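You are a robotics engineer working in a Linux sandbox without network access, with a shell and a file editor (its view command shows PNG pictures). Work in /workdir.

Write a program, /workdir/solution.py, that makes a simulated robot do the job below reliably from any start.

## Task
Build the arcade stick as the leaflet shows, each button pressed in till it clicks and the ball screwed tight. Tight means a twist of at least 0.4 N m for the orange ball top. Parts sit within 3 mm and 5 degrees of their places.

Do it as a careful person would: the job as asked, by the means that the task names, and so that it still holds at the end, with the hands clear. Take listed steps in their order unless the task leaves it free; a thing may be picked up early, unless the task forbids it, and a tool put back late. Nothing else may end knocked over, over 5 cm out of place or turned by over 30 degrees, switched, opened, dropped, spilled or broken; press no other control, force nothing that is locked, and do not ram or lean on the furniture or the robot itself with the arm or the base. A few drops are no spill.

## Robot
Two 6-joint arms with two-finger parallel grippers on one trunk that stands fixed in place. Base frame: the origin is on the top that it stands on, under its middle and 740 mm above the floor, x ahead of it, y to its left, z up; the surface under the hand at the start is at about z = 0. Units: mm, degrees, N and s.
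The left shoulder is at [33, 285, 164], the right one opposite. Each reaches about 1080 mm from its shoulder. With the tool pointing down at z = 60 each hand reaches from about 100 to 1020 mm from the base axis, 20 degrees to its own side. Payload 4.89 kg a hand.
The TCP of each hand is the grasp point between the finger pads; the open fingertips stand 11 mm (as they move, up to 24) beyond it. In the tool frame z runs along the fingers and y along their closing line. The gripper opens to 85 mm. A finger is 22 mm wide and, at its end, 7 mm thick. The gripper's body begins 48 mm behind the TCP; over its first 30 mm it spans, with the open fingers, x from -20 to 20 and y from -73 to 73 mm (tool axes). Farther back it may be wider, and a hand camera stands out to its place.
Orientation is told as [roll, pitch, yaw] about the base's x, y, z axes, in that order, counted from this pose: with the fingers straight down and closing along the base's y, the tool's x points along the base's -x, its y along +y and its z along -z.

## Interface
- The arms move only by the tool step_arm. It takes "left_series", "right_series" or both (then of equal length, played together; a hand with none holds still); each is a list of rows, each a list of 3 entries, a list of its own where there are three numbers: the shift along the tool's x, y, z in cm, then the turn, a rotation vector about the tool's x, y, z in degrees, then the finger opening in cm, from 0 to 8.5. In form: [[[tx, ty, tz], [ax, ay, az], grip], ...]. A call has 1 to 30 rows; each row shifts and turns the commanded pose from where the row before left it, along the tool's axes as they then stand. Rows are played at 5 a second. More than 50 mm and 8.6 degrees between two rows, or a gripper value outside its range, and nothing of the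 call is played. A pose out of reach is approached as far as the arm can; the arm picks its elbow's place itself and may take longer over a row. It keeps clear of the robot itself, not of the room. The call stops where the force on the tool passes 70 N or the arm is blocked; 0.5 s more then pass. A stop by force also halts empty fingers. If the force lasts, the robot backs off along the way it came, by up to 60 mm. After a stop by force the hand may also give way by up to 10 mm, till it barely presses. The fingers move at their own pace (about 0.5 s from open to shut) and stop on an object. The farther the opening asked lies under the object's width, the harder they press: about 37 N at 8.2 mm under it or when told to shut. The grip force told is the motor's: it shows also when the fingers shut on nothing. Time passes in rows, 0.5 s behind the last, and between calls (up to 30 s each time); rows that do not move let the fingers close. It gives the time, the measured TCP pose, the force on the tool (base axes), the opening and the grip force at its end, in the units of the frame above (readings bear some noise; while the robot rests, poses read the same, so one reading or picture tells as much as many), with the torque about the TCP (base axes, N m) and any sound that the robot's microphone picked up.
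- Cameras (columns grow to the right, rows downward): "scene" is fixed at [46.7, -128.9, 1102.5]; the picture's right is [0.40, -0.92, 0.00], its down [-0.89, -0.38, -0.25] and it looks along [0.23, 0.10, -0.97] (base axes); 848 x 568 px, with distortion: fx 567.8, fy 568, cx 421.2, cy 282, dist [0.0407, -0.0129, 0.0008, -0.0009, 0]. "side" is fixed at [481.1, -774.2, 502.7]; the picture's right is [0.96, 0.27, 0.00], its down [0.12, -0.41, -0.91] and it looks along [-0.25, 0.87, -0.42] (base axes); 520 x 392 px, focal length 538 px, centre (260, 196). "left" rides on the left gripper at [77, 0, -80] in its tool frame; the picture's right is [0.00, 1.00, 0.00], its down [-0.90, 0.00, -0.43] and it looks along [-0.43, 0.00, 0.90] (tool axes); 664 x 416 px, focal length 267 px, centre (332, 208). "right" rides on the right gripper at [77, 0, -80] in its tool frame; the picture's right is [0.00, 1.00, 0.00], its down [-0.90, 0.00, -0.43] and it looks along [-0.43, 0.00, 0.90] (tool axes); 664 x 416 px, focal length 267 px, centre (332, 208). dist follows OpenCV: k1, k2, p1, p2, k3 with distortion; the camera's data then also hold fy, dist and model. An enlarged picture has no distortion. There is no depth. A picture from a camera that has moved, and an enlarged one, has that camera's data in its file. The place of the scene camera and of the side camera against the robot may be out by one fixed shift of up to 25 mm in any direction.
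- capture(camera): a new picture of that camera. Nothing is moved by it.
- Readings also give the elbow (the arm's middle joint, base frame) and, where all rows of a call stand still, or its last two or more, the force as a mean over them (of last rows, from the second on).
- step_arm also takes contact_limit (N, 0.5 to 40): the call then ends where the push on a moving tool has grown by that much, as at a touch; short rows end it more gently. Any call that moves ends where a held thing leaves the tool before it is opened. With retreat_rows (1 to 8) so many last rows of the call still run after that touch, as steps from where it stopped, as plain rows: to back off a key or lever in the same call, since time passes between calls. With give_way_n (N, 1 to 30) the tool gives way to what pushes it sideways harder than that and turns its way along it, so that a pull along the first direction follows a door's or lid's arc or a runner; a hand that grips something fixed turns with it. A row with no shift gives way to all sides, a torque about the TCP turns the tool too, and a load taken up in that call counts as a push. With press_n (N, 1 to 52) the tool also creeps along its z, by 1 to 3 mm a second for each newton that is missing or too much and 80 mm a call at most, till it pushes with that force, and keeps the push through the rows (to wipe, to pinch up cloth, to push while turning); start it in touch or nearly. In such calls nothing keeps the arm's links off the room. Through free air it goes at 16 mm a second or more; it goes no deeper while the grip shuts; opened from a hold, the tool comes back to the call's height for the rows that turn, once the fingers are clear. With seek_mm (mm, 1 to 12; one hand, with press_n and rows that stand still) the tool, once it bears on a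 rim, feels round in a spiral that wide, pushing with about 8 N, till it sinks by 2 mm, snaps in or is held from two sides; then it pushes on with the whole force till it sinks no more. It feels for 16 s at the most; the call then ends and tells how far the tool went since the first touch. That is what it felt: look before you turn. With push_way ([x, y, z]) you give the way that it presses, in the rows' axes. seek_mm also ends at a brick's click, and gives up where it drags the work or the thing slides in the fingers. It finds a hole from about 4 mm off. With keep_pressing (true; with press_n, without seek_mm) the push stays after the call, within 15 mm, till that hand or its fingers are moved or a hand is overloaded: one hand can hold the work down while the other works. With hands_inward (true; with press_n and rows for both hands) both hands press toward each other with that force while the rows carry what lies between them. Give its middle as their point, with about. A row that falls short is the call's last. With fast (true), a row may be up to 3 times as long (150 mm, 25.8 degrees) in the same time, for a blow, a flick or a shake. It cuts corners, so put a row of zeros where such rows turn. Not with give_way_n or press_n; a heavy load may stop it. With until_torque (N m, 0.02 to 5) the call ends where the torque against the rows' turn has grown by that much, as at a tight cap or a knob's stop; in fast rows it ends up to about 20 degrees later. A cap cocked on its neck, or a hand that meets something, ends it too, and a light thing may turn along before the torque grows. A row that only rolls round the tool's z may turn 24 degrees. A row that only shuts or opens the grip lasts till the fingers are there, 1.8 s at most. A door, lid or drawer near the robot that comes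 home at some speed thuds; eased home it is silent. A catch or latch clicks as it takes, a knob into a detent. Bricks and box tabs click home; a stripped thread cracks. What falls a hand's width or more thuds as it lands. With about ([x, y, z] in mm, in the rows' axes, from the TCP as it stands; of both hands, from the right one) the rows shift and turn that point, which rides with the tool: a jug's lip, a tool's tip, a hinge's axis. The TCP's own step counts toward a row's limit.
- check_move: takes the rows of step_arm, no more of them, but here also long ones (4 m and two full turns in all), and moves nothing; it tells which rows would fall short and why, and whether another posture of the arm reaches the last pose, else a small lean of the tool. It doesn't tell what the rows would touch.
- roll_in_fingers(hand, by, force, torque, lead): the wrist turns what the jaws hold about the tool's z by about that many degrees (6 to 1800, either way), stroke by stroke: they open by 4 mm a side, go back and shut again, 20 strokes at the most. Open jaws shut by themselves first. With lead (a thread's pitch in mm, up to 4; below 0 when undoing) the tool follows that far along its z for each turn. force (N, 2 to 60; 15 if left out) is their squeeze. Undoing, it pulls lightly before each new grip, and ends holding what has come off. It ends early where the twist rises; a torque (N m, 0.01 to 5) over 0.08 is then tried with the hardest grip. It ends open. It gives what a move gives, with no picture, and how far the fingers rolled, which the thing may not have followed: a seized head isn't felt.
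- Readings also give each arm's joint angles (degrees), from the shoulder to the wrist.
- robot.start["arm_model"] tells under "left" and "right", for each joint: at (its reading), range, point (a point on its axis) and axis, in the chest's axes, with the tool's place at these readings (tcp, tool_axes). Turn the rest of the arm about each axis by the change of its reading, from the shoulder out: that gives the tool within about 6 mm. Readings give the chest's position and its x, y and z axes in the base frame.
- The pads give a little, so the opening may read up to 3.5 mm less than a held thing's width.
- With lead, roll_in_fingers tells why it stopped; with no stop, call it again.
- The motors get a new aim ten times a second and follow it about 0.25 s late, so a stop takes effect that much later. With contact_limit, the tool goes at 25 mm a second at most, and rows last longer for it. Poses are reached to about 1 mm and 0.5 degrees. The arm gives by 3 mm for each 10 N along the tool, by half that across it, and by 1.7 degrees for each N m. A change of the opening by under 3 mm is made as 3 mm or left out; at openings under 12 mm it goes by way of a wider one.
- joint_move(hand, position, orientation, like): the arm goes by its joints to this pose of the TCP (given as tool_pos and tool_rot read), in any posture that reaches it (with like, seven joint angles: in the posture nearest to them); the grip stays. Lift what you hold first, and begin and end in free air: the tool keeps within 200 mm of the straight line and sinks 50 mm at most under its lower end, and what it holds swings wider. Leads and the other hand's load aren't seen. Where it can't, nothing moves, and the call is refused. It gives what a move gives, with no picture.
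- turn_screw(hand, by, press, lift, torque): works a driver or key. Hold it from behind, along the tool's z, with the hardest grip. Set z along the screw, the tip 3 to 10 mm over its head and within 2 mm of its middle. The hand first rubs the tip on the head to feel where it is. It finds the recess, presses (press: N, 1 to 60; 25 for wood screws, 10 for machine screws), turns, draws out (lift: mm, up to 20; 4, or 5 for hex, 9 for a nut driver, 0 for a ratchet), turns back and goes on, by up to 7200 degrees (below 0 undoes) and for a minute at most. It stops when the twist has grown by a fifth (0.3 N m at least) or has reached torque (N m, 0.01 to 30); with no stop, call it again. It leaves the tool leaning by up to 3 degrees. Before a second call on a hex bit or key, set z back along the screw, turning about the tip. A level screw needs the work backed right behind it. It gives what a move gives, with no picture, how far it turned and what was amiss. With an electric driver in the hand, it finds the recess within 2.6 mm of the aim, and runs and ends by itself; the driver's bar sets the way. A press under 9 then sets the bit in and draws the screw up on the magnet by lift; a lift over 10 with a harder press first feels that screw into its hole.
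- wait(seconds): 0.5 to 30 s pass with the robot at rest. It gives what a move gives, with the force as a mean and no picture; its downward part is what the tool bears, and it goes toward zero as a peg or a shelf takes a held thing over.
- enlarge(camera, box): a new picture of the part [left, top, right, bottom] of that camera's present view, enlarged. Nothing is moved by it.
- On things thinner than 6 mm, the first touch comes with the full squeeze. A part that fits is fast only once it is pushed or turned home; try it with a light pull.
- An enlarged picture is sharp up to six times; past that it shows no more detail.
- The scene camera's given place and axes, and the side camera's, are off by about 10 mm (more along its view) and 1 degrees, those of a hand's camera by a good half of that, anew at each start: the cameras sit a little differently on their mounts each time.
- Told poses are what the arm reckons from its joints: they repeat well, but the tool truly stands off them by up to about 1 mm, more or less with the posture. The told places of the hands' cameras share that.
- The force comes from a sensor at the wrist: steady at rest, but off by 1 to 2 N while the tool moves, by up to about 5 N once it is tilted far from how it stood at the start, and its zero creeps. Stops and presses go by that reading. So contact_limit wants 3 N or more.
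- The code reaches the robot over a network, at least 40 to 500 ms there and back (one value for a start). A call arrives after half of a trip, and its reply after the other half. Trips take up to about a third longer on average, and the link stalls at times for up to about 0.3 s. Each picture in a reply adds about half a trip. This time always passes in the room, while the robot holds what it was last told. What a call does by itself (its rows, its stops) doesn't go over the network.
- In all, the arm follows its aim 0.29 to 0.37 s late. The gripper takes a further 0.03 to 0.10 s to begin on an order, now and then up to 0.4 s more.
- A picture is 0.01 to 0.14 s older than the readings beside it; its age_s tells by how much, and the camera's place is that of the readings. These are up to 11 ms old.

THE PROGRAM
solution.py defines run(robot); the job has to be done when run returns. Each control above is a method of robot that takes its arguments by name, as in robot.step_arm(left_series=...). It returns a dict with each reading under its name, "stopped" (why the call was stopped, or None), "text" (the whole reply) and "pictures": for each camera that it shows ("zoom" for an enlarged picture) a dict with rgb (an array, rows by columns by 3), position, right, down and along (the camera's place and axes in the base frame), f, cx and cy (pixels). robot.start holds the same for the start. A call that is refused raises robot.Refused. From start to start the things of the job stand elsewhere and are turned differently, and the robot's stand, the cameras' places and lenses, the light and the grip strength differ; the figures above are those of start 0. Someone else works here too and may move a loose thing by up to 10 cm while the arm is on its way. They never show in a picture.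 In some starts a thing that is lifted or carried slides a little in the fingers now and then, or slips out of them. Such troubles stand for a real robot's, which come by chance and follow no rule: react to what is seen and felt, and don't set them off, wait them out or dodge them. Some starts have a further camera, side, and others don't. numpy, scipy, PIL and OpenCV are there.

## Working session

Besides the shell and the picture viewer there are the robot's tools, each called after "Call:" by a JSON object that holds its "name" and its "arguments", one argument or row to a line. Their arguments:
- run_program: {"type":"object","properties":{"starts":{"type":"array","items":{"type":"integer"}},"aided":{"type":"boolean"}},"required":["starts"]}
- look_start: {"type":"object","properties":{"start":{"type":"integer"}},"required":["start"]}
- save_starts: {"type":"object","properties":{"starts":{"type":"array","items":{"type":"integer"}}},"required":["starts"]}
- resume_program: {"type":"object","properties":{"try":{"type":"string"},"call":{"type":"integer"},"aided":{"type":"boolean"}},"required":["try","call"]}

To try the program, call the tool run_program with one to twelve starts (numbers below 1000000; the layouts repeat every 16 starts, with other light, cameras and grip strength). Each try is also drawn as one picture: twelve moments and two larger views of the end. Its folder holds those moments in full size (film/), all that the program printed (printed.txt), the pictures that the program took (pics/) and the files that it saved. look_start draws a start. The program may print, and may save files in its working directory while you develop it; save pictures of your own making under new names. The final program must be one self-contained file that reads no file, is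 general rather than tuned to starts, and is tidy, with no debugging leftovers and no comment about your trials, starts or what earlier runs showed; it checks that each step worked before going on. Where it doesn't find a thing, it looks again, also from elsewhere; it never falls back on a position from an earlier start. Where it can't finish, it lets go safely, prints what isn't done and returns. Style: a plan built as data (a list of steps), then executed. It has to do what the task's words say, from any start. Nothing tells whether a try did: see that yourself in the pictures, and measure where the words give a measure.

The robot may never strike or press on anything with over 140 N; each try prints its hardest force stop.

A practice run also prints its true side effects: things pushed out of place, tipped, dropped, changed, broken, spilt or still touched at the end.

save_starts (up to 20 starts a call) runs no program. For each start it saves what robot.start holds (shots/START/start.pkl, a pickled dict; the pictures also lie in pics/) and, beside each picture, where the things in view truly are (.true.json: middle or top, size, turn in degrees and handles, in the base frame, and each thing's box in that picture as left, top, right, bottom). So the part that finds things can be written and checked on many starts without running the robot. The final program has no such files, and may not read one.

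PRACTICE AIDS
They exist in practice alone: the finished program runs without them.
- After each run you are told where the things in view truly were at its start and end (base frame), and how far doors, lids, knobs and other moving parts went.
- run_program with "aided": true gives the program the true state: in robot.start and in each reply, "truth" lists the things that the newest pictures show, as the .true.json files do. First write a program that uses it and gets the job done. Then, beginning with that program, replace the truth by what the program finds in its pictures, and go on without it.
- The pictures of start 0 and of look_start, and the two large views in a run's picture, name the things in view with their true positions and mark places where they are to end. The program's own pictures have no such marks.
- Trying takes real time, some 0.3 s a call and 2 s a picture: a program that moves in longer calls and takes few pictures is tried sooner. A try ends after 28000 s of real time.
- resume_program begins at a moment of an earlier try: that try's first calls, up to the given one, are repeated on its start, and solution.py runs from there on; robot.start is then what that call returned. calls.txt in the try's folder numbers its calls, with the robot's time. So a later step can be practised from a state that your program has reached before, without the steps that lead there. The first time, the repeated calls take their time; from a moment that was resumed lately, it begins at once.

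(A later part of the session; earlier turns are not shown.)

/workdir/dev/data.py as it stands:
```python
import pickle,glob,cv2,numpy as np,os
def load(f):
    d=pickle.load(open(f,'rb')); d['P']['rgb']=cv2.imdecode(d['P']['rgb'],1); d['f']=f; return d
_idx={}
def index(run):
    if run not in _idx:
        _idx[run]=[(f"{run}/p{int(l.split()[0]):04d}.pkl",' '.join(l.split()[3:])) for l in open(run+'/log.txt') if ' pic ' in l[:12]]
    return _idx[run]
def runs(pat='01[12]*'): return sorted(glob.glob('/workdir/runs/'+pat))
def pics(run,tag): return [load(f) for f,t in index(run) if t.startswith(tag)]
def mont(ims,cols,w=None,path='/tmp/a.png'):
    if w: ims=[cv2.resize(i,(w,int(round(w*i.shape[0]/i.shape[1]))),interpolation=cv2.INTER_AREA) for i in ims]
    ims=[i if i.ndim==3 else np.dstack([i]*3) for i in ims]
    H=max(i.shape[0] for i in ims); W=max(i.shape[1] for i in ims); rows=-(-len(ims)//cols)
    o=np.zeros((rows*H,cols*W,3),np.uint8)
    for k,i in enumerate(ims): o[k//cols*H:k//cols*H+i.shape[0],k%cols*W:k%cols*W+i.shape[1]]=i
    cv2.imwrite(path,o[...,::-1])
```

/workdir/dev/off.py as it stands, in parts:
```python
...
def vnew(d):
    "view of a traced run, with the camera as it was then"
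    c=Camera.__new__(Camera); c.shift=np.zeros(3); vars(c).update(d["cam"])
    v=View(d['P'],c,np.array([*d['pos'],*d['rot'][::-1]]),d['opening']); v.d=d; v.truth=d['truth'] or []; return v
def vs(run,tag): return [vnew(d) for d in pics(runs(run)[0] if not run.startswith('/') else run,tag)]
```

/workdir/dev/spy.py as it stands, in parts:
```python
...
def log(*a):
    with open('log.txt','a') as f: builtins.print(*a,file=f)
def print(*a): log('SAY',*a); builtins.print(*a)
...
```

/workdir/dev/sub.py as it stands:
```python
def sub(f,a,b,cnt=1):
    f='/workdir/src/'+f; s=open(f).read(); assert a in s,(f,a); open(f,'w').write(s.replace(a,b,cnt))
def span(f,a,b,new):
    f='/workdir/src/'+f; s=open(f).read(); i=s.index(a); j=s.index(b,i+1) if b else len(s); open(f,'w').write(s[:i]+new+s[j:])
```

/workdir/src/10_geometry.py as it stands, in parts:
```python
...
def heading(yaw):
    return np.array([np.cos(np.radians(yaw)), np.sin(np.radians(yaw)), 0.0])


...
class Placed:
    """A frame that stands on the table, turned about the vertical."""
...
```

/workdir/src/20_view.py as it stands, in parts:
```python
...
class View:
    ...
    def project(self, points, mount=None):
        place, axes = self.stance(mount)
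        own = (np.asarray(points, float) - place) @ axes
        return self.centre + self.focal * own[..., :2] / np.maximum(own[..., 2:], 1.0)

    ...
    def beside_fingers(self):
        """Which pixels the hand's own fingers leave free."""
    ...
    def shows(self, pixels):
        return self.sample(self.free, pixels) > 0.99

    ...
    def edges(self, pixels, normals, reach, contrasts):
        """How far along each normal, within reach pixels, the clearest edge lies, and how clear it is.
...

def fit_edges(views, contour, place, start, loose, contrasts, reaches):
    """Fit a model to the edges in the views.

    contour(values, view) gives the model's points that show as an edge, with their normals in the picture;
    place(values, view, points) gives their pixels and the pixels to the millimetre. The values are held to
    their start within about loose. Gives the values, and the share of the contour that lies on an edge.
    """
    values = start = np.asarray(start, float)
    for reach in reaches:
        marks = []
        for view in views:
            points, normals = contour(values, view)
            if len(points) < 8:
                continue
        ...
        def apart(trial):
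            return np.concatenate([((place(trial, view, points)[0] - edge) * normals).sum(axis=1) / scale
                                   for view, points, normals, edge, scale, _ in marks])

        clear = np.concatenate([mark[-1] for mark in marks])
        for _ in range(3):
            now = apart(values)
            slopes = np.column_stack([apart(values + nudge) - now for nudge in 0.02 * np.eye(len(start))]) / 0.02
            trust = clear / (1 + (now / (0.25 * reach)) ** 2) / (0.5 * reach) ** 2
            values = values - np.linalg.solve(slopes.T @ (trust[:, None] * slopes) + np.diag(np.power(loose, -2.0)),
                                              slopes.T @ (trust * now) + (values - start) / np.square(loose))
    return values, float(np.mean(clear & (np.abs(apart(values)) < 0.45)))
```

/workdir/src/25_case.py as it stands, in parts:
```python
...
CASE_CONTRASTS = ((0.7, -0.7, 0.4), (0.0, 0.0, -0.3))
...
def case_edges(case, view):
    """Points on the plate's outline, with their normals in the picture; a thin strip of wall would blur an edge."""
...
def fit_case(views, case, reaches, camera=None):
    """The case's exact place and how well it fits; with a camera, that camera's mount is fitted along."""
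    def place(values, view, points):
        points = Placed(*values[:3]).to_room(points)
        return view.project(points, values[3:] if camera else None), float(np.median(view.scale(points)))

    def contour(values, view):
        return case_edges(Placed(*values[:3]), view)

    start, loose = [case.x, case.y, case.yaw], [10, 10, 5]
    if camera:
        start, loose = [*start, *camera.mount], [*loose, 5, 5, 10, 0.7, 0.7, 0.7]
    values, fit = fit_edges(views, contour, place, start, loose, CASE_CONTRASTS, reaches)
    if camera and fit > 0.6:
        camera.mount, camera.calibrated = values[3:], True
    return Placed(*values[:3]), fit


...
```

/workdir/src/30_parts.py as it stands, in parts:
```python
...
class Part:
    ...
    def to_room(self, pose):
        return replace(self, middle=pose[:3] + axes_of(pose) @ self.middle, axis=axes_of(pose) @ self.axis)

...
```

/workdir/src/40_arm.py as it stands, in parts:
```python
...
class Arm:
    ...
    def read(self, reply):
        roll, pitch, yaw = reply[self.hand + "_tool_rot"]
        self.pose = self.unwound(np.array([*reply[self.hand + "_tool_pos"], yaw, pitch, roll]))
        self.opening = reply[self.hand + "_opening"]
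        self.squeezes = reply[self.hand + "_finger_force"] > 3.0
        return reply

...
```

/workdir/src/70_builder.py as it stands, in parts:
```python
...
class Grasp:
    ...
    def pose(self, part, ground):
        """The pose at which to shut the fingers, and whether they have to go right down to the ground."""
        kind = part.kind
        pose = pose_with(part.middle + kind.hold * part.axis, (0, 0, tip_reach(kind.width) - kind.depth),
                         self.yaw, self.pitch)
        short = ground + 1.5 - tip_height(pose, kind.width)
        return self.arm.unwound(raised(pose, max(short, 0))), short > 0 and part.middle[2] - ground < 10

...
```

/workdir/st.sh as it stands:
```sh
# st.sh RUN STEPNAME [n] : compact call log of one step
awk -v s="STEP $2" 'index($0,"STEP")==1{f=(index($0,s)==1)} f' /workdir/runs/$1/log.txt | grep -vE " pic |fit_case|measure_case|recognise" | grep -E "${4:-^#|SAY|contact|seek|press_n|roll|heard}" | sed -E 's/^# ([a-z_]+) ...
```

View /tmp/a.png

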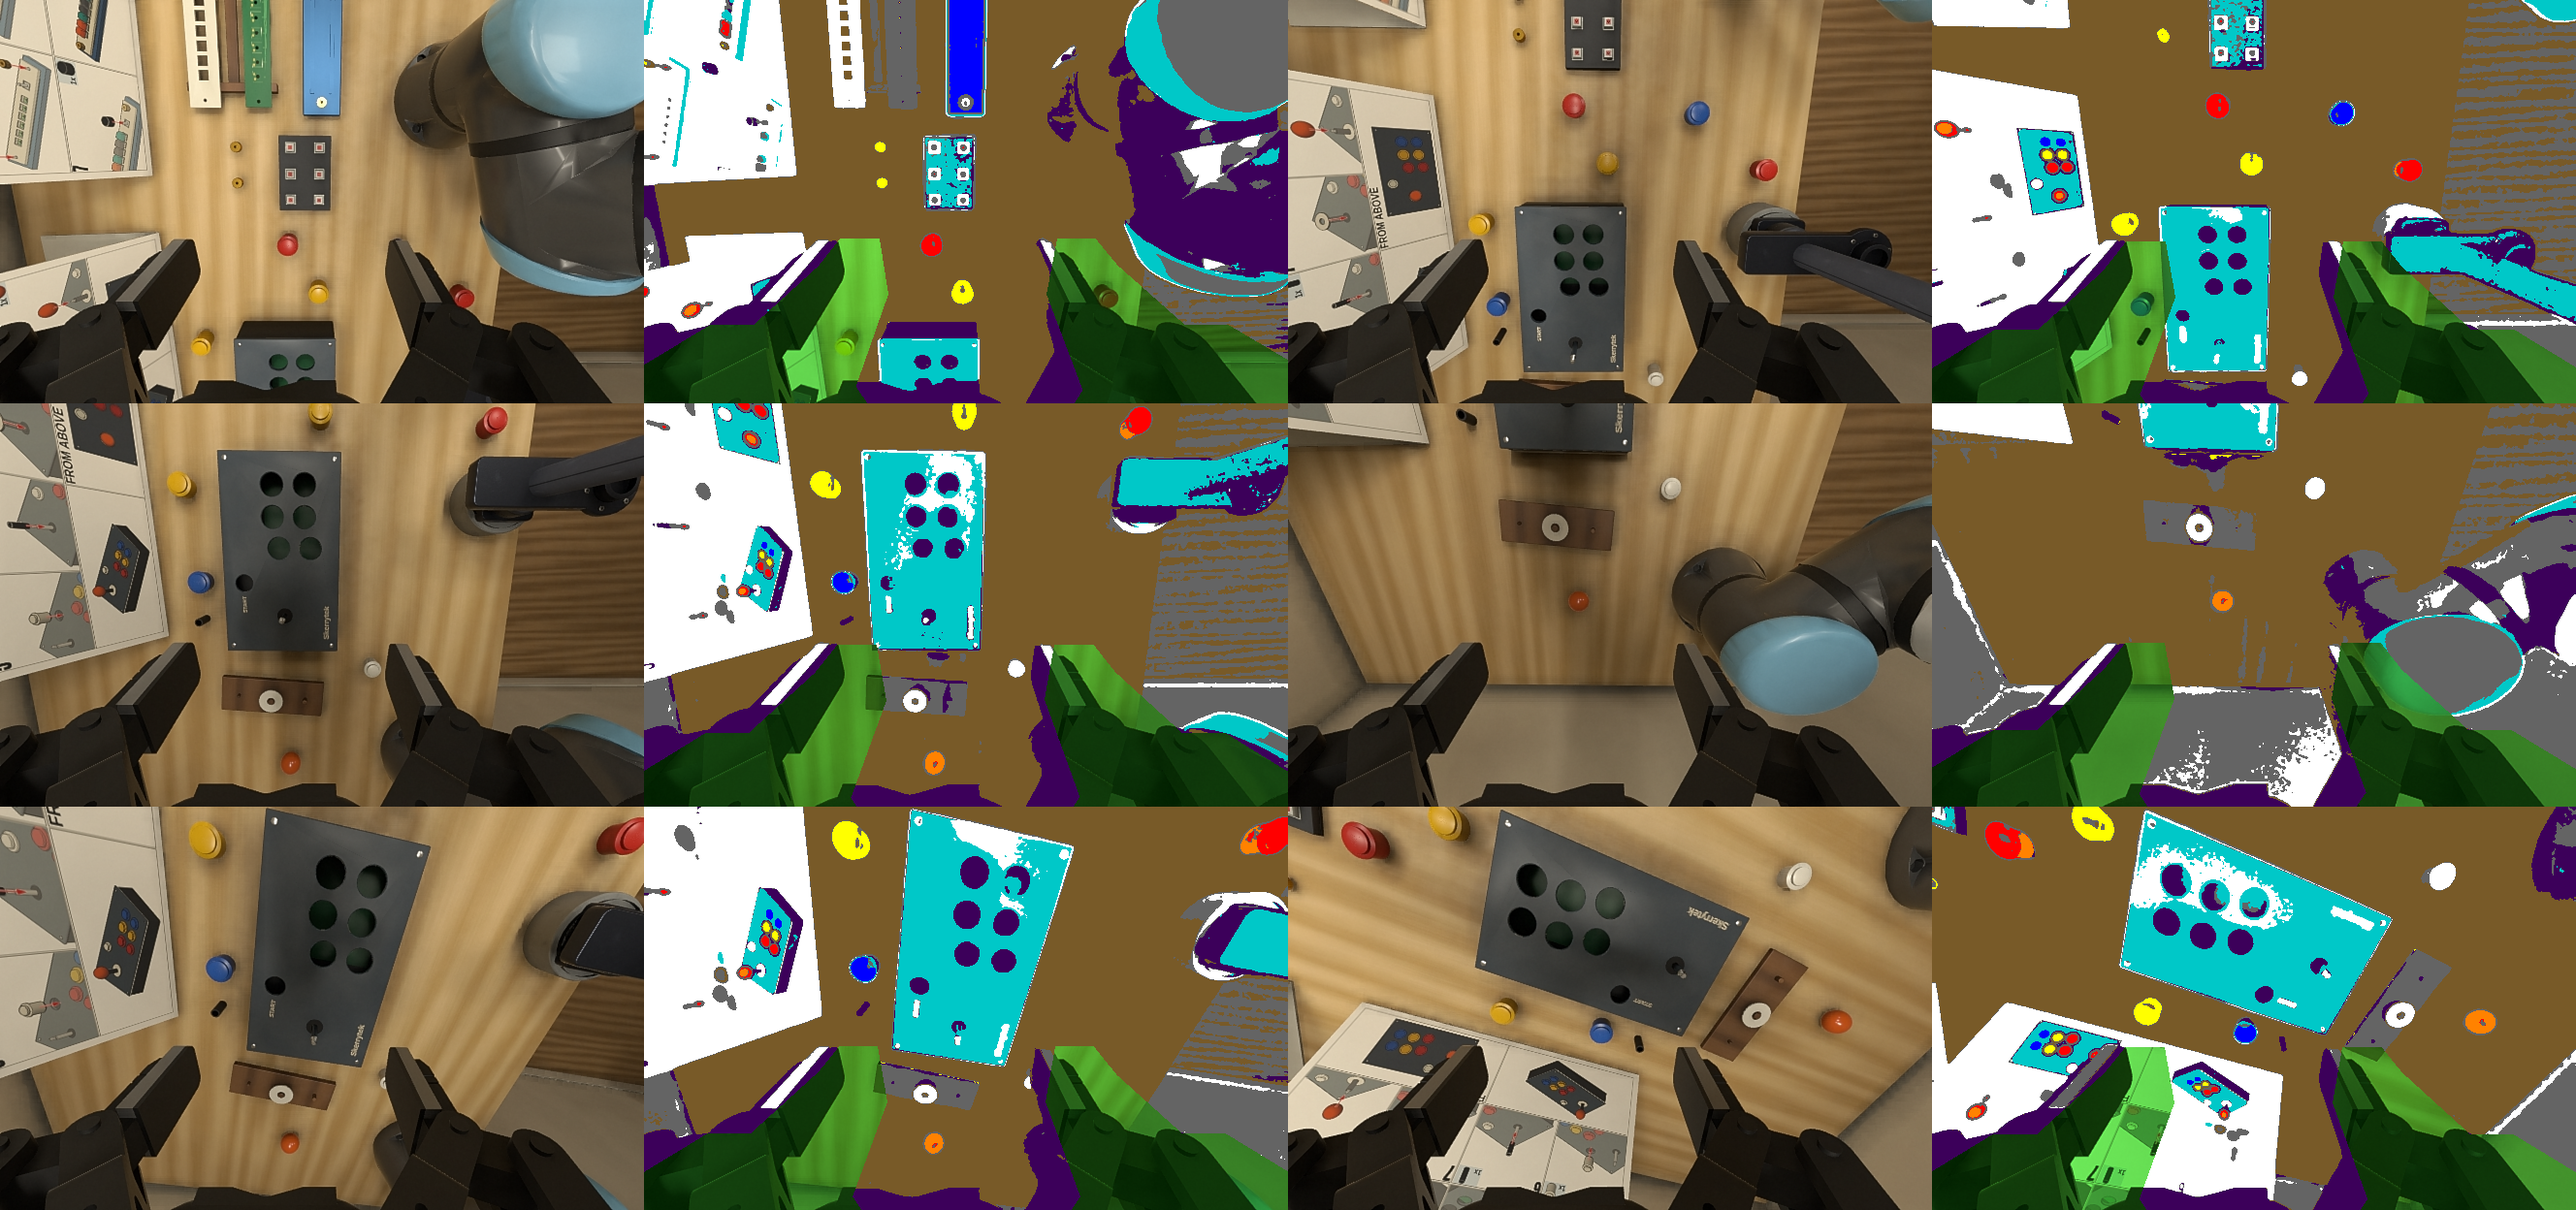

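```bash
cd /workdir && cat > /tmp/t108.py <<'E'
exec(open('/workdir/dev/off.py').read())
import time
cv=vs('034_start108','calibrateW')[:6]
cam=cv[0].camera
for v in cv: v.camera=cam
for R in [(16,12,8,4,2,1.2,1.2),(30,24,16,12,8,4,2,1.2,1.2),(24,24,16,16,12,8,4,2,1.2,1.2),(40,30,20,12,8,4,2,1.2,1.2)]:
    cam.mount=np.zeros(6); cam.calibrated=False; t=time.time()
    c,f=fit_case(cv,Placed(318,78,0),R,cam); print(R,c,f,cam.mount,time.time()-t)
E
python3 /tmp/t108.py; grep -h "^# calibrate" runs/034*/log.txt runs/02[45]*/log.txt | awk '{$1="";$2="";print}' | sort | head -50
```

```text
(16, 12, 8, 4, 2, 1.2, 1.2) Placed(x=np.float64(312.69234872915035), y=np.float64(82.54737660215636), yaw=np.float64(-0.8838062519033628), z=0.0) 0.4231301939058172 [0. 0. 0. 0. 0. 0.] 0.13013458251953125
(30, 24, 16, 12, 8, 4, 2, 1.2, 1.2) Placed(x=np.float64(299.70093303091664), y=np.float64(84.96604983168838), yaw=np.float64(-0.5708169444840839), z=0.0) 0.9729921819474058 [11.37  9.4  -1.62  0.61  0.77  0.05] 0.17004704475402832
(24, 24, 16, 16, 12, 8, 4, 2, 1.2, 1.2) Placed(x=np.float64(299.7009484729796), y=np.float64(84.96606017861926), yaw=np.float64(-0.5706994557507313), z=0.0) 0.9729921819474058 [11.37  9.4  -1.62  0.61  0.77  0.05] 0.18904876708984375
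(40, 30, 20, 12, 8, 4, 2, 1.2, 1.2) Placed(x=np.float64(299.700912181397), y=np.float64(84.96606735787964), yaw=np.float64(-0.570692752729663), z=0.0) 0.9729921819474058 [11.37  9.4  -1.62  0.61  0.77  0.05] 0.16919732093811035
  left -> True [ -4.1 3.4 -10. -0.3 0.2 0.1]
  left -> True [ 0.2 -2. -10.5 0.1 -0. -0.3]
  left -> True [ 0.5 -2.4 3.1 0.2 0.1 0.1]
  left -> True [ 0.7 0.2 0.1 0.2 -0.4 -0.4]
  left -> True [ 0.9 -0.5 6.2 -0.2 -0.1 -0.1]
  left -> True [ 1.3 -2.9 -5.7 -0.7 0.5 -0. ]
  left -> True [ 1.3 -3.9 -5.1 0.5 0.1 0.1]
  left -> True [ 1.6 -0.9 -14.5 0.6 -0. -0.4]
  left -> True [ 2.3 0.6 -10.8 -0. -0.1 -0.2]
  left -> True [ 2.7 -5.7 -11. 0. -0.1 -0.2]
  left -> True [ 3. -1.8 8.3 0.4 0.3 0.2]
  left -> True [ 3.7 -3.5 -17.6 -0.3 0.1 -0. ]
  left -> True [ 4.8 0.3 0.8 0. -0.1 -0.2]
  left -> True [-0.4 -5.9 1.7 0.5 0.5 0.3]
  left -> True [-0.7 -3. 2.8 0.2 0.4 0.2]
  left -> True [-1.3 -9.7 -2.9 -0.3 0.3 -0. ]
  left -> True [-1.6 4.2 1.2 -0. 0.3 0.3]
  left -> True [-1.6 8. -2.6 0.3 -0.2 -0. ]
  left -> True [-1.8 2. 2.2 -0.4 0.6 0.4]
  left -> True [-2. -3.4 13.9 0.3 -0. 0.1]
  left -> True [-2.6 -1.6 7.4 0. 0.1 -0.2]
  left -> True [-3.4 -4. -3.9 -0.3 0.3 0.5]
  left -> True [-4.2 1.4 -4.9 -0.2 -0.1 0.2]
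  left -> True [-5.7 -0.7 -1.1 0. 0.2 -0. ]
  left -> True [1.6 3.2 5.4 0.2 0.1 0.2]
  left -> True [10.5 -0.8 2.5 -0.1 -0.3 -0.2]
  left -> True [3.9 4.8 1.1 0.5 0.2 0.1]
  right -> False [0. 0. 0. 0. 0. 0.]
  right -> False [0. 0. 0. 0. 0. 0.]
  right -> True [ 0. -4.3 0.7 0.1 0.6 0.2]
  right -> True [ 0.3 -1.5 5.2 -0.7 0.3 0.1]
  right -> True [ 0.6 -1.7 11.6 0.1 -0.1 -0.1]
  right -> True [ 1. -5.8 -0.7 0.1 0.2 -0.3]
  right -> True [ 1. 1.3 -4.3 -0.5 0.5 0.2]
  right -> True [ 1.4 -3.7 7.1 0.1 0.1 -0.1]
  right -> True [ 1.7 -1.5 -0.3 0.2 0.4 0.3]
  right -> True [ 2.1 3.8 -0.6 -0.3 0.4 0.1]
  right -> True [ 3. -4.3 -15. 0.2 -0.4 -0.1]
  right -> True [ 4.6 -6.6 5.8 -0.1 -0.1 -0.2]
  right -> True [ 5.6 3.2 0.8 0. 0.3 -0.2]
  right -> True [-0.2 4.5 5.5 -0.1 -0.2 0. ]
  right -> True [-0.3 -0.7 3.1 -0.1 0.3 -0.1]
  right -> True [-0.9 -0.8 -0.3 0.4 0.1 0.1]
  right -> True [-0.9 -5.3 1.8 0.2 0. -0.1]
  right -> True [-1.5 -0. 8.9 -0.2 -0.4 0. ]
  right -> True [-1.9 -2.1 2.4 -0. 0.3 -0.2]
  right -> True [-2.2 -2.2 -2.5 0.9 0. 0.2]
  right -> True [-2.3 -0.2 -5.3 0.2 -0.1 0. ]
  right -> True [-2.3 1. -0.5 0.2 -0.1 -0.2]
  right -> True [-2.3 2.4 7. 0.4 -0.3 -0.2]
```

```bash
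cd /workdir && cat > /tmp/tcal.py <<'E'
exec(open('/workdir/dev/off.py').read())
import time,re,copy
rng=np.random.default_rng(0)
R=runs('034*')+runs('025*')
D=[]
for r in R:
    cv=vs(r,'calibrateW')[:6]; cam=cv[0].camera
    for v in cv: v.camera=cam
    c0=Placed(cv[0].pose[0],cv[0].pose[1],0)
    c,f=fit_case(cv,c0,(30,24,16,12,8,4,2,1.2,1.2),cam); m=cam.mount.copy()
    D.append((cv,cam,c,m,[v.told_place.copy() for v in cv])); print(r[-8:],round(f,2),end=' ')
S={'16':(16,12,8,4,2,1.2,1.2),'24':(24,20,16,12,8,4,2,1.2,1.2),'36':(36,28,20,16,12,8,4,2,1.2,1.2),'50':(50,40,30,20,16,12,8,4,2,1.2,1.2)}
res=[]
for cv,cam,c,m,tp in D:
    for k in range(8):
        want=np.array([*(rng.uniform(10,20)*heading(rng.uniform(0,360))[:2]),rng.normal(0,14)])
        cam.mount=np.zeros(6); cam.calibrated=False
        for v,p in zip(cv,tp): v.told_place=p+v.told_axes@(m[:3]-want); v.free=v.beside_fingers()
        c0=Placed(c.x+want[0]+rng.normal(0,3),c.y-want[1]+rng.normal(0,3),c.yaw+rng.uniform(-2,2)); row=[]
        for n,s in S.items():
            cam.mount=np.zeros(6); cam.calibrated=False
            c1,f=fit_case(cv,c0,s,cam); ok=np.abs(cam.mount[:3]-want).max()<1.5
            row.append(f if ok else -f)
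        res.append(row)
res=np.array(res); print(); print((res>0).mean(0),(res>0).any(1).mean(),'worst good',res[res>0].min(),'best bad',np.sort(res[res<0])[:5])
E
python3 /tmp/tcal.py
cat > /tmp/t2.py <<'E'
exec(open('/workdir/dev/off.py').read())
ims=[]
for r,ns,c in (('034_start100',[57],Placed(299.9,-14,-.03)),('034_start106',[274,278],Placed(300.5,-14,.55))):
    for n in ns:
        v=vnew(load(f'/workdir/runs/{r}/p{n:04d}.pkl')); im=np.ascontiguousarray((255*(v.rgb/255)**.7).astype(np.uint8))
        p,nn=case_edges(c,v); px=v.project(c.to_room(p)); s=v.shows(px); px,nn=px[s],nn[s]
        o,cl=v.edges(px,nn,2.5,CASE_CONTRASTS); print(len(px),np.round(o[::4],1))
        for q,oo,k in zip(px,o,cl): cv2.circle(im,tuple(np.round(q).astype(int).tolist()),1,(0,255,0) if abs(oo)<1 and k>.03 else (255,0,0) if k>.03 else (0,0,255),-1)
        ims.append(im)
mont(ims,3)
E
python3 /tmp/t2.py
```

```text
start100 0.97 start101 0.98 start102 0.99 start103 0.99 start104 0.97 start105 0.98 start106 0.98 start107 0.99 start108 0.97 start109 0.98 start110 0.99 start111 0.99 _start16 1.0 _start17 1.0 _start19 0.99 _start26 0.97 _start27 0.99 _start29 0.98 _start30 0.99 _start31 0.99 
[0.81 0.99 1.   1.  ] 1.0 worst good 0.6829855537720706 best bad [-0.61 -0.59 -0.59 -0.58 -0.58]
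135 [-0.1  0.4  0.3  1.1  1.3  0.4  0.8  0.7  0.8  1.5  1.1  1.   1.   1.4  1.2  1.6  1.2  1.5  1.4  1.7  2.   1.1  0.9  0.8  0.9  0.9  0.7  0.8  0.9  0.9  0.8  0.6  0.6  0.6]
168 [-1.2 -1.  -0.1 -0.8 -1.  -1.1  2.   3.   3.1  3.1  3.   2.4  2.1  2.1  2.1  2.   1.3  2.2  1.3  1.   1.1  1.1  1.3  1.3  1.3  1.1  1.   0.8  1.2  2.5  0.5  0.5  0.1  0.3  0.1  0.   0.1  0.1 -0.2
  0.  -0.2 -0. ]
220 [-1.5 -1.3 -1.4 -1.6 -1.4 -1.  -1.4 -1.4 -1.2 -1.3 -1.1 -1.  -1.1 -1.1 -1.1 -1.  -1.  -1.  -1.  -0.7 -1.  -1.   1.5  1.6  1.6  1.4  1.7  1.8  1.7  1.5  1.3  1.3  1.3  1.5  1.4  1.2 -0.2  1.5  1.
  1.4  1.3  1.1  1.   1.4  1.8  1.7  1.4  1.1  1.4  1.5  1.4  1.4  1.4  1.5  1.3]
```

View /tmp/a.png

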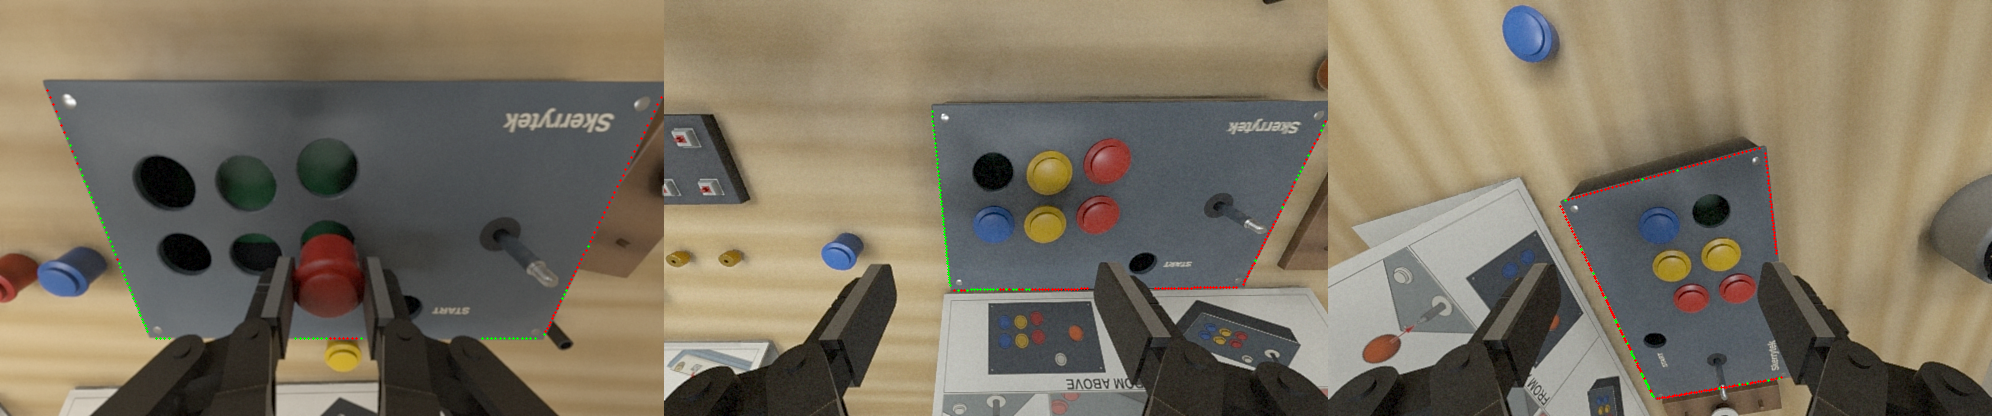

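```bash
cd /workdir && python3 - <<'E'
exec(open('dev/sub.py').read())
sub('20_view.py','def fit_edges(views, contour, place, start, loose, contrasts, reaches):','def fit_edges(views, contour, place, start, loose, contrasts, reaches, near=0.45):')
sub('20_view.py','''their start within about loose. Gives the values, and the share of the contour that lies on an edge.''','''their start within about loose. Gives the values, and the share of the contour that lies near an edge (mm).''')
sub('20_view.py','np.abs(apart(values)) < 0.45)','np.abs(apart(values)) < near)')
sub('25_case.py','values, fit = fit_edges(views, contour, place, start, loose, CASE_CONTRASTS, reaches)','values, fit = fit_edges(views, contour, place, start, loose, CASE_CONTRASTS, reaches, 0.45 if camera else 0.9)')
E
cat > /tmp/t3.py <<'E'
exec(open('/workdir/dev/off.py').read())
import re
for r in runs('034*'):
    L=open(r+'/log.txt').read().split('\n'); pend=[]; out=[]; moved=[]
    for l in L:
        m=re.match(r'\s+(\d+) pic . (measure_caseW|at_seatW)',l)
        if m: pend.append(int(m[1]))
        m=re.match(r'# fit_case  -> <(\S+) (\S+) (\S+)> (\S+)',l)
        if m and pend:
            V=[vnew(load(f'{r}/p{n:04d}.pkl')) for n in pend]; pend=[]
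            c=Placed(*map(float,m.groups()[:3]))
            out.append((float(m[4]),fit_case(V,c,(6,3,1.5,1.2))[1]))
            moved+= [fit_case(V,replace(c,x=c.x+dx,y=c.y+dy),(6,3,1.5,1.2))[1] for dx,dy in((20,0),(0,20))]
    if out:
        o=np.array(out); print(r[-3:],len(o),np.sort(o[:,0])[:3],np.sort(o[:,1])[:3],'moved',np.sort(moved)[[len(moved)//2,-8,-1]])
E
python3 /tmp/t3.py; ./st.sh 034_start102 "ball" 60; ./st.sh 034_start110 "blue" 50
```

```text
100 32 [0.49 0.63 0.65] [0.74 0.83 0.84] moved [0.46 0.65 0.81]
101 31 [0.78 0.79 0.84] [0.88 0.92 0.93] moved [0.53 0.66 0.78]
102 31 [0.63 0.81 0.84] [0.87 0.9  0.92] moved [0.55 0.66 0.83]
103 31 [0.77 0.77 0.78] [0.87 0.91 0.92] moved [0.57 0.64 0.82]
104 30 [0.85 0.86 0.88] [0.92 0.93 0.93] moved [0.57 0.64 0.85]
105 30 [0.75 0.77 0.87] [0.9  0.91 0.91] moved [0.55 0.69 0.92]
106 33 [0.51 0.61 0.68] [0.71 0.81 0.84] moved [0.53 0.75 0.89]
107 31 [0.79 0.79 0.8 ] [0.88 0.92 0.93] moved [0.52 0.68 0.79]
109 30 [0.73 0.83 0.86] [0.89 0.92 0.93] moved [0.57 0.71 0.81]
110 32 [0.79 0.81 0.81] [0.85 0.91 0.93] moved [0.57 0.67 0.77]
111 30 [0.76 0.82 0.85] [0.86 0.92 0.92] moved [0.52 0.69 0.76]
find_flat <ball top [314.2 298.4  16.4] ax[  0   0 100] fit0.95> 
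inspect <ball top [314.2 298.4  16.4] ax[  0   0 100] fit0.95> 
  464 r step 3 cl=8 [314.4,298.3,64.2] [-0.2,-0.1,-59.7] F [0.1,-0.7,-0.1] op 48.9 0.0
approach <right yaw-60 p0 turn0> 
  467 r step 4 cl=5 [314.4,298.2,29.7] [0.2,-0.4,-60.2] F [0.0,-0.6,-0.1] op 48.9 0.0
  469 r step 4 [314.2,298.0,154.6] [0.2,-0.3,-60.2] F [-0.2,-0.9,-0.7] op 26.4 0.0 heard: thud : the held thing left the tool
pick <right yaw-60 p0 turn0> <ball top [ 0.3  0.  13.4] ax[  -1    0 -100] fit0.96>
SAY ball top: the ball top slipped out of the fingers
at_seat 
survey 
find_flat <ball top [330.2 333.9  17.1] ax[   0    0 -100] fit0.97> 
inspect <ball top [330.2 333.9  17.1] ax[   0    0 -100] fit0.97> 
  519 r step 3 cl=8 [330.3,303.1,54.0] [0.5,-40.0,89.6] F [-1.0,2.7,0.8] op 49.2 0.1
approach <right yaw90 p-40 turn105> 
  522 r step 4 cl=5 [330.5,325.6,27.1] [-0.1,-39.9,90.5] F [-0.6,2.7,0.1] op 49.2 0.1
pick <right yaw90 p-40 turn105> <ball top [ 0.2  0.  13.2] ax[64  0 77] fit0.90>
check_hold <ball top [ 0.2  0.2 13.1] ax[64  0 77] fit0.98>
  528 r step 12 cl=5 [405.2,101.3,37.2] [-0.5,64.8,89.6] F [0.7,-2.3,1.2] op 34.5 20.3
  529 r step 5 cl=3 [405.4,101.5,22.6] [-0.6,65.4,89.5] F [1.0,-2.4,2.5] op 34.5 20.3 LIMIT
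put_down 
find_flat <ball top [408.3  86.3  17.6] ax[ -1 -99  10] fit0.93> 
inspect <ball top [408.3  86.3  17.6] ax[ -1 -99  10] fit0.93> 
  559 r step 3 cl=8 [408.1,69.5,63.0] [-0.1,-19.8,89.1] F [-0.8,1.3,0.0] op 49.2 0.1
approach <right yaw89 p-20 turn84> 
  562 r step 4 cl=5 [407.8,81.6,30.4] [0.0,-20.3,89.6] F [-0.6,0.9,0.0] op 49.2 0.1
pick <right yaw89 p-20 turn84> <ball top [ 0.2  0.  13.6] ax[ 90   0 -44] fit0.88>
check_hold <ball top [ 0.2  0.2 14.5] ax[ 90   0 -44] fit1.00>
  568 r step 12 cl=5 [405.5,28.2,35.6] [0.3,64.1,90.3] F [0.5,-2.4,1.3] op 33.6 20.2
  569 r step 5 cl=3 [405.4,28.2,22.2] [0.2,64.1,90.2] F [0.6,-2.4,2.6] op 33.6 19.4 LIMIT
put_down 
find_flat <ball top [404.7  15.2  16.3] ax[  0   0 100] fit0.97> 
inspect <ball top [404.7  15.2  16.3] ax[  0   0 100] fit0.97> 
  599 r step 3 cl=8 [404.7,14.4,64.4] [-0.1,0.1,0.0] F [-0.3,-0.1,0.2] op 49.2 0.1
approach <right yaw0 p0 turn0> 
  602 r step 4 cl=5 [405.0,15.1,29.4] [0.3,0.2,0.0] F [-0.4,-0.5,-0.8] op 49.2 0.1
pick <right yaw0 p0 turn0> <ball top [ 0.   0.  13.4] ax[   0    1 -100] fit0.99>
check_hold <ball top [ 0.   0.2 14. ] ax[   0    1 -100] fit0.99>
check_hold <ball top [ 0.   0.2 14.1] ax[   0    1 -100] fit0.96>
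  613 r step 3 cl=4 [246.2,67.0,115.5] [-0.3,0.4,0.0] F [-0.2,-0.3,0.3] op 33.6 19.8 LIMIT
insert 
  614 r roll  by=1080 force=15 torque=0.55 lead=1.0 [245.9,67.6,113.4] [-0.5,-0.2,-99.3] F [-0.5,-0.3,-0.4] op 48.9 0.1 fingers rolled: 1000.0 strokes: 7
  615 r roll  by=1080 force=15 torque=0.55 lead=1.0 [245.2,66.8,112.8] [0.5,1.0,23.1] F [-0.6,-0.4,-0.8] op 49.2 0.0 fingers rolled: 457.0 strokes: 5 stopped: the twist at the wrist rose to 
  616 r roll  by=30 force=15 torque=0.7 lead=1.0 [245.2,66.9,112.3] [0.3,0.9,14.7] F [-0.7,-0.5,-0.6] op 49.2 0.1 fingers rolled: 3.0 strokes: 2 stopped: the twist at the wrist rose to the t
  617 r roll  by=30 force=15 torque=0.7 lead=1.0 [245.3,67.0,112.4] [0.2,0.9,12.4] F [-0.4,-0.3,-0.5] op 49.2 0.1 fingers rolled: 0.0 strokes: 2 stopped: the twist at the wrist rose to the t
screw True 
at_seat <ball top [-3.8 82.1 97.4] ax[  0   0 100] fit0.99> 
build 
SAY The arcade stick is built.
inspect <blue button [ 332.5 -258.4   15.2] ax[  0   0 100] fit0.99> 
  272 r step 2 cl=8 [332.8,-258.3,70.6] [0.2,-0.2,0.3] F [-0.4,-0.6,0.1] op 47.2 0.1
approach <right yaw0 p0 turn0> 
  275 r step 4 cl=5 [333.3,-259.1,35.0] [-0.2,-0.4,-0.2] F [0.1,-0.7,0.3] op 47.2 0.1
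pick <right yaw0 p0 turn0> <blue button [ 0.8  0.  20.1] ax[  -1    0 -100] fit1.00>
check_hold <blue button [ 0.8 -0.5 19.8] ax[  -1    0 -100] fit0.70>
check_hold <blue button [ 0.8 -0.2 19.8] ax[  -1    0 -100] fit0.69>
fit_hole [-0.3  0. ] 0.96 
measure_hole 
  287 r step 3 cl=4 [312.1,-109.5,79.2] [0.0,-0.8,0.7] F [-0.3,-0.8,0.4] op 32.8 34.0
insert 
  291 r step 6 cl=20 [311.3,-109.5,83.9] [0.0,0.1,0.8] F [0.6,0.1,1.5] op 0.0 25.5 heard: snap LIMIT
press True 
at_seat <blue button [ 11.  -93.9  45.5] ax[  0   0 100] fit0.99> 
build 
inspect <blue button [ 259.1 -287.    15. ] ax[  0   0 100] fit0.99> 
  316 l step 2 cl=8 [258.9,-287.0,70.1] [-0.2,-0.2,0.3] F [-0.2,0.2,0.5] op 47.2 0.0
approach <left yaw0 p0 turn0> 
  319 l step 4 cl=5 [259.5,-286.7,35.4] [-0.1,-0.3,-0.1] F [-0.4,0.2,-0.4] op 47.2 0.1
pick <left yaw0 p0 turn0> <blue button [-0.   0.  20.2] ax[  -1    0 -100] fit0.99>
  323 l step 8 [265.1,-171.2,154.5] [-0.2,0.3,0.3] F [0.0,0.3,-0.2] op 25.6 0.2 heard: thud : the held thing left the tool
SAY blue button: the left arm was stopped on its way
SAY blue button: the blue button slipped out of the fingers
at_seat 
survey 
inspect <blue button [ 260.8 -242.8   15. ] ax[  0   0 100] fit0.94> 
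  361 r step 2 cl=8 [260.6,-242.4,70.4] [-0.1,-0.1,-0.2] F [-0.1,-0.6,0.2] op 47.2 0.1
approach <right yaw0 p0 turn0> 
  364 r step 4 cl=5 [260.7,-242.3,34.7] [0.3,0.2,-0.2] F [0.1,-0.1,0.0] op 47.2 0.1
pick <right yaw0 p0 turn0> <blue button [-0.3  0.  19.8] ax[   0    1 -100] fit1.00>
check_hold <blue button [-0.3 -0.2 19.9] ax[   0    1 -100] fit0.62>
check_hold <blue button [-0.3 -0.4 19.9] ax[   0    1 -100] fit0.71>
fit_hole [-1.1 -0.1] 1.00 
measure_hole 
  376 r step 3 cl=4 [267.8,-109.3,83.8] [0.0,0.2,0.2] F [1.9,-0.9,-1.2] op 32.8 33.8 LIMIT
  377 r step 3 press_n=5 seek_mm=2.5 [268.4,-110.5,75.5] [0.7,0.5,1.0] F [-0.1,1.5,0.0] op 32.8 34.1 went: [0.5,-0.9,0.4] : it sank and bears again,or is held from two sides
insert 
  381 r step 6 cl=20 [268.5,-109.2,83.9] [0.0,-0.2,1.0] F [0.9,-0.2,1.8] op 0.0 24.7 heard: snap LIMIT
press True 
at_seat <blue button [-31.9 -93.9  45. ] ax[  0   0 100] fit1.00> 
build 
```

```bash
cd /workdir && ls dev; cat dev/exp_washer.py | head -40; for d in runs/01[6-9]* runs/02[0-3]* runs/02[6-8]*; do echo "$d: $(head -c 300 $d/printed.txt | tr '\n' '|' | cut -c1-200)"; done | head -30
```

```text
aided.py
base.py
data.py
e1.py
e2.py
e3.py
e4.py
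e5.py
e6.py
exp_carry.py
exp_flat.py
exp_meas.py
exp_settle.py
exp_washer.py
fake.py
hook.py
off.py
plan.py
spy.py
sub.py

OFF=[np.zeros(2)]; NOW=[False]
_mh=Scout.measure_hole
def mh(s,*a):
    _mh(s,*a); c=s.room.case; s.room.case=replace(c,x=c.x+OFF[0][0],y=c.y+OFF[0][1]); OFF[0]=np.zeros(2)
Scout.measure_hole=mh
def _run(robot):
    b=Builder(robot); b.prepare(); b.build(PLAN[7]); step=PLAN[8]; CUR[0]='washer'
    def tr():
        t=[x for x in robot.seen if 'washer' in x['name']]
        return (t[0]['centre'],t[0]['tilt']) if t else None
    for what in EXP:
        log('STEP washer',what)
        try:
            if what[0]=='flat':
                globals()['PRELOAD']=what[1]
                arm=b.mover.active if b.mover.active.held else b.handler.fetch(WASHER)
                b.handler.put_down(arm,0); arm=b.handler.fetch(WASHER); b.handler.check_hold(arm); print('X',what,show(arm.held),tr())
            else:
                OFF[0]=np.array(what[1:],float); b.build(replace(step,narrows=step.narrows if what[0]=='wig' else 0.0)); b.room.fitted.pop(); print('X',what,tr()); b.scout.lead=b.room.case.to_room(step.seat)
        except Trouble as t: print('X',what,'TROUBLE',t,tr()); b.mover.rise(b.mover.active,155)
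    b.withdraw()
runs/016_start1: white button: the left arm has no clear way|washer: the washer slipped out of the fingers|The arcade stick is built.|
runs/016_start11: sleeve: the sleeve did not go in|The arcade stick is built.|
runs/016_start12: washer: there is no bare place for the washer|washer: the washer is not home|washer: there is no bare place for the washer|washer: the washer slipped out of the fingers|washer: the fingers shut beside
runs/016_start14: The arcade stick is built.|
runs/016_start15: ball top: the ball top is out of reach|ball top: the ball top is out of reach|ball top: the ball top is out of reach|ball top: the ball top is out of reach|ball top: the ball top is out of reach|The a
runs/016_start2: Stopped: the right arm has no clear way. Not done: red button, red button, yellow button, yellow button, blue button, blue button, white button, sleeve, washer, ball top.|
runs/016_start3: The arcade stick is built.|
runs/017_start12: X ((0.7, 1.4), 0.5, 12) (0, 0) e [-0.1 -0. ] stop False z 76.0 held [ 0.2  1.3 15.8] pitch 0 ([297.0, 166.0, 76.0], 2) case moved [0.2 0.1]|X ((0.7, 1.4), 0.5, 12) (0.8, 0) e [-0.1 -0.1] stop False z 
runs/017_start2: X ((0.7, 1.4), 0.5, 12) (0, 0) e [0.1 0.3] stop False z 75.9 held [ 0.   0.6 15.8] pitch -0 ([297.0, 66.0, 76.0], 2) case moved [0.4 0.2]|X ((0.7, 1.4), 0.5, 12) (0.8, 0) e [0.1 0.5] stop False z 76.3
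runs/018_start12: 35 0 {} e [-0.4 -0.3 -0.2] e2 [ 0.  -0.4 -0.1] e3 [ 0.  -0.4 -0.1  0.2  0.   0. ]|35 0 {} e [-0.3  0.5  0. ] e2 [-0.2  0.4  0.2] e3 [-0.2  0.4  0.2  0.2  0.   0. ]|35 0 {} e [0.  0.3 0.2] e2 [-0.1  0.
runs/018_start3: 35 0 {} e [-0.2 -0.2 -0.4] e2 [-0.1 -0.3 -0.1] e3 [-0.1 -0.3 -0.1 -0.   0.   0. ]|35 0 {} e [-0.4 -0.   0.3] e2 [-0.5 -0.   0.4] e3 [-0.5 -0.   0.4 -0.   0.   0. ]|35 0 {} e [-0.4  0.1  0.7] e2 [-0.5 
runs/019_start12: X ('flat', 1.0) TROUBLE there is no bare place for the washer ([325.0, 316.0, 136.0], 0)|X ('flat', 2.0) TROUBLE there is no bare place for the washer ([325.0, 316.0, 136.0], 0)|X ('flat', 0.3) TROUBL
runs/019_start2: X ('flat', 1.0) TROUBLE there is no bare place for the washer ([305.0, 215.0, 138.0], 1)|X ('flat', 2.0) TROUBLE there is no bare place for the washer ([305.0, 215.0, 138.0], 1)|X ('flat', 0.3) TROUBL
runs/020_start12: X 43 0 34 0 {} z 22.5 22.5 25.0 dt 1.3 Fz 6.3 34.4 False lifted 34.4 ([481.0, 331.0, 1.0], 0)|X 43 0.8 34 0 {} z 22.5 23.1 24.9 dt 5.8 Fz 4.3 34.4 False lifted 34.4 ([481.0, 331.0, 1.0], 0)|X 43 1.4 3
runs/021_start12: X 40.5 0 37 0 {} z 22.9 22.9 24.3 dt 1.6 Fz 4.1 37.2 False lifted 37.2 ([480.0, 343.0, 1.0], 0)|X 40.5 0.7 37.3 0 {} z 22.9 23.7 24.2 dt 1.0 Fz 1.9 37.2 False lifted 37.2 ([480.0, 343.0, 1.0], 0)|X 40
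runs/022_start12: X 44 2 34 45 {} yaw 165 z -0.3 0.7 Fz 6.3 34.4 False lifted 34.4 ([469.0, 251.0, 1.0], 0)|X 44 3 34 60 {} yaw 165 z -0.1 0.7 Fz 7.7 34.4 False lifted 34.4 ([469.0, 251.0, 1.0], 0)|no way 70 -1000.0|no
runs/023_start1: washer: the washer did not come with the fingers|X ('wig', 2.6, 1) ([295.0, 67.0, 53.0], 0)|
runs/023_start12: washer: the washer is not home|washer: the washer did not come with the fingers|washer: no washer was found|washer: the washer is no longer where it was|washer: no washer was found|washer: no washer w
runs/023_start2: X ('plain', -1.8, 0) ([297.0, 66.0, 53.0], 0)|
runs/023_start3: X ('plain', 0, 1.8) ([296.0, 67.0, 53.0], 0)|
runs/026_start16: unclicked <red button [  3.  -12.   46.2] ax[  0   0 100] fit1.00> [([303.0, 73.0, 46.0], 0, None), ([267.0, -196.0, 15.0], 0, None)]|True|clicked <red button [  2.8 -12.1  45.2] ax[  0   0 100] fit1.
runs/027_start12: [{'name': 'orange ball top', 'centre': [295.0, 167.0, 98.0], 'size': [35.0, 35.0, 33.0], 'yaw': 12.0, 'tilt': 0, 'foot_top_z': [82.0, 115.0]}]|1 -0 T0.46/0.39 F40 ball[12.0] case[-90.0]; -2 T0.60/0.59
runs/027_start16: [{'name': 'orange ball top', 'centre': [296.0, 167.0, 98.0], 'size': [35.0, 35.0, 33.0], 'yaw': 155.0, 'tilt': 0, 'foot_top_z': [82.0, 115.0]}]|1 -1 T0.54/0.46 F32 ball[154.0] case[-90.0]; -3 T0.49/0.
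runs/028_start16: [{'name': 'orange ball top', 'centre': [295.0, 167.0, 98.0], 'size': [35.0, 35.0, 33.0], 'yaw': 99.0, 'tilt': 0, 'foot_top_z': [82.0, 115.0]}]|1 -1 T0.41/0.26 F32 ball[99.0] case[-90.0]; -3 T0.45/0.30
runs/028_start6: [{'name': 'orange ball top', 'centre': [245.0, 67.0, 98.0], 'size': [35.0, 35.0, 33.0], 'yaw': -175.0, 'tilt': 0, 'foot_top_z': [82.0, 115.0]}]|1 -2 T0.47/0.25 F36 ball[-175.0] case[-90.0]; -4 T0.38/0
```

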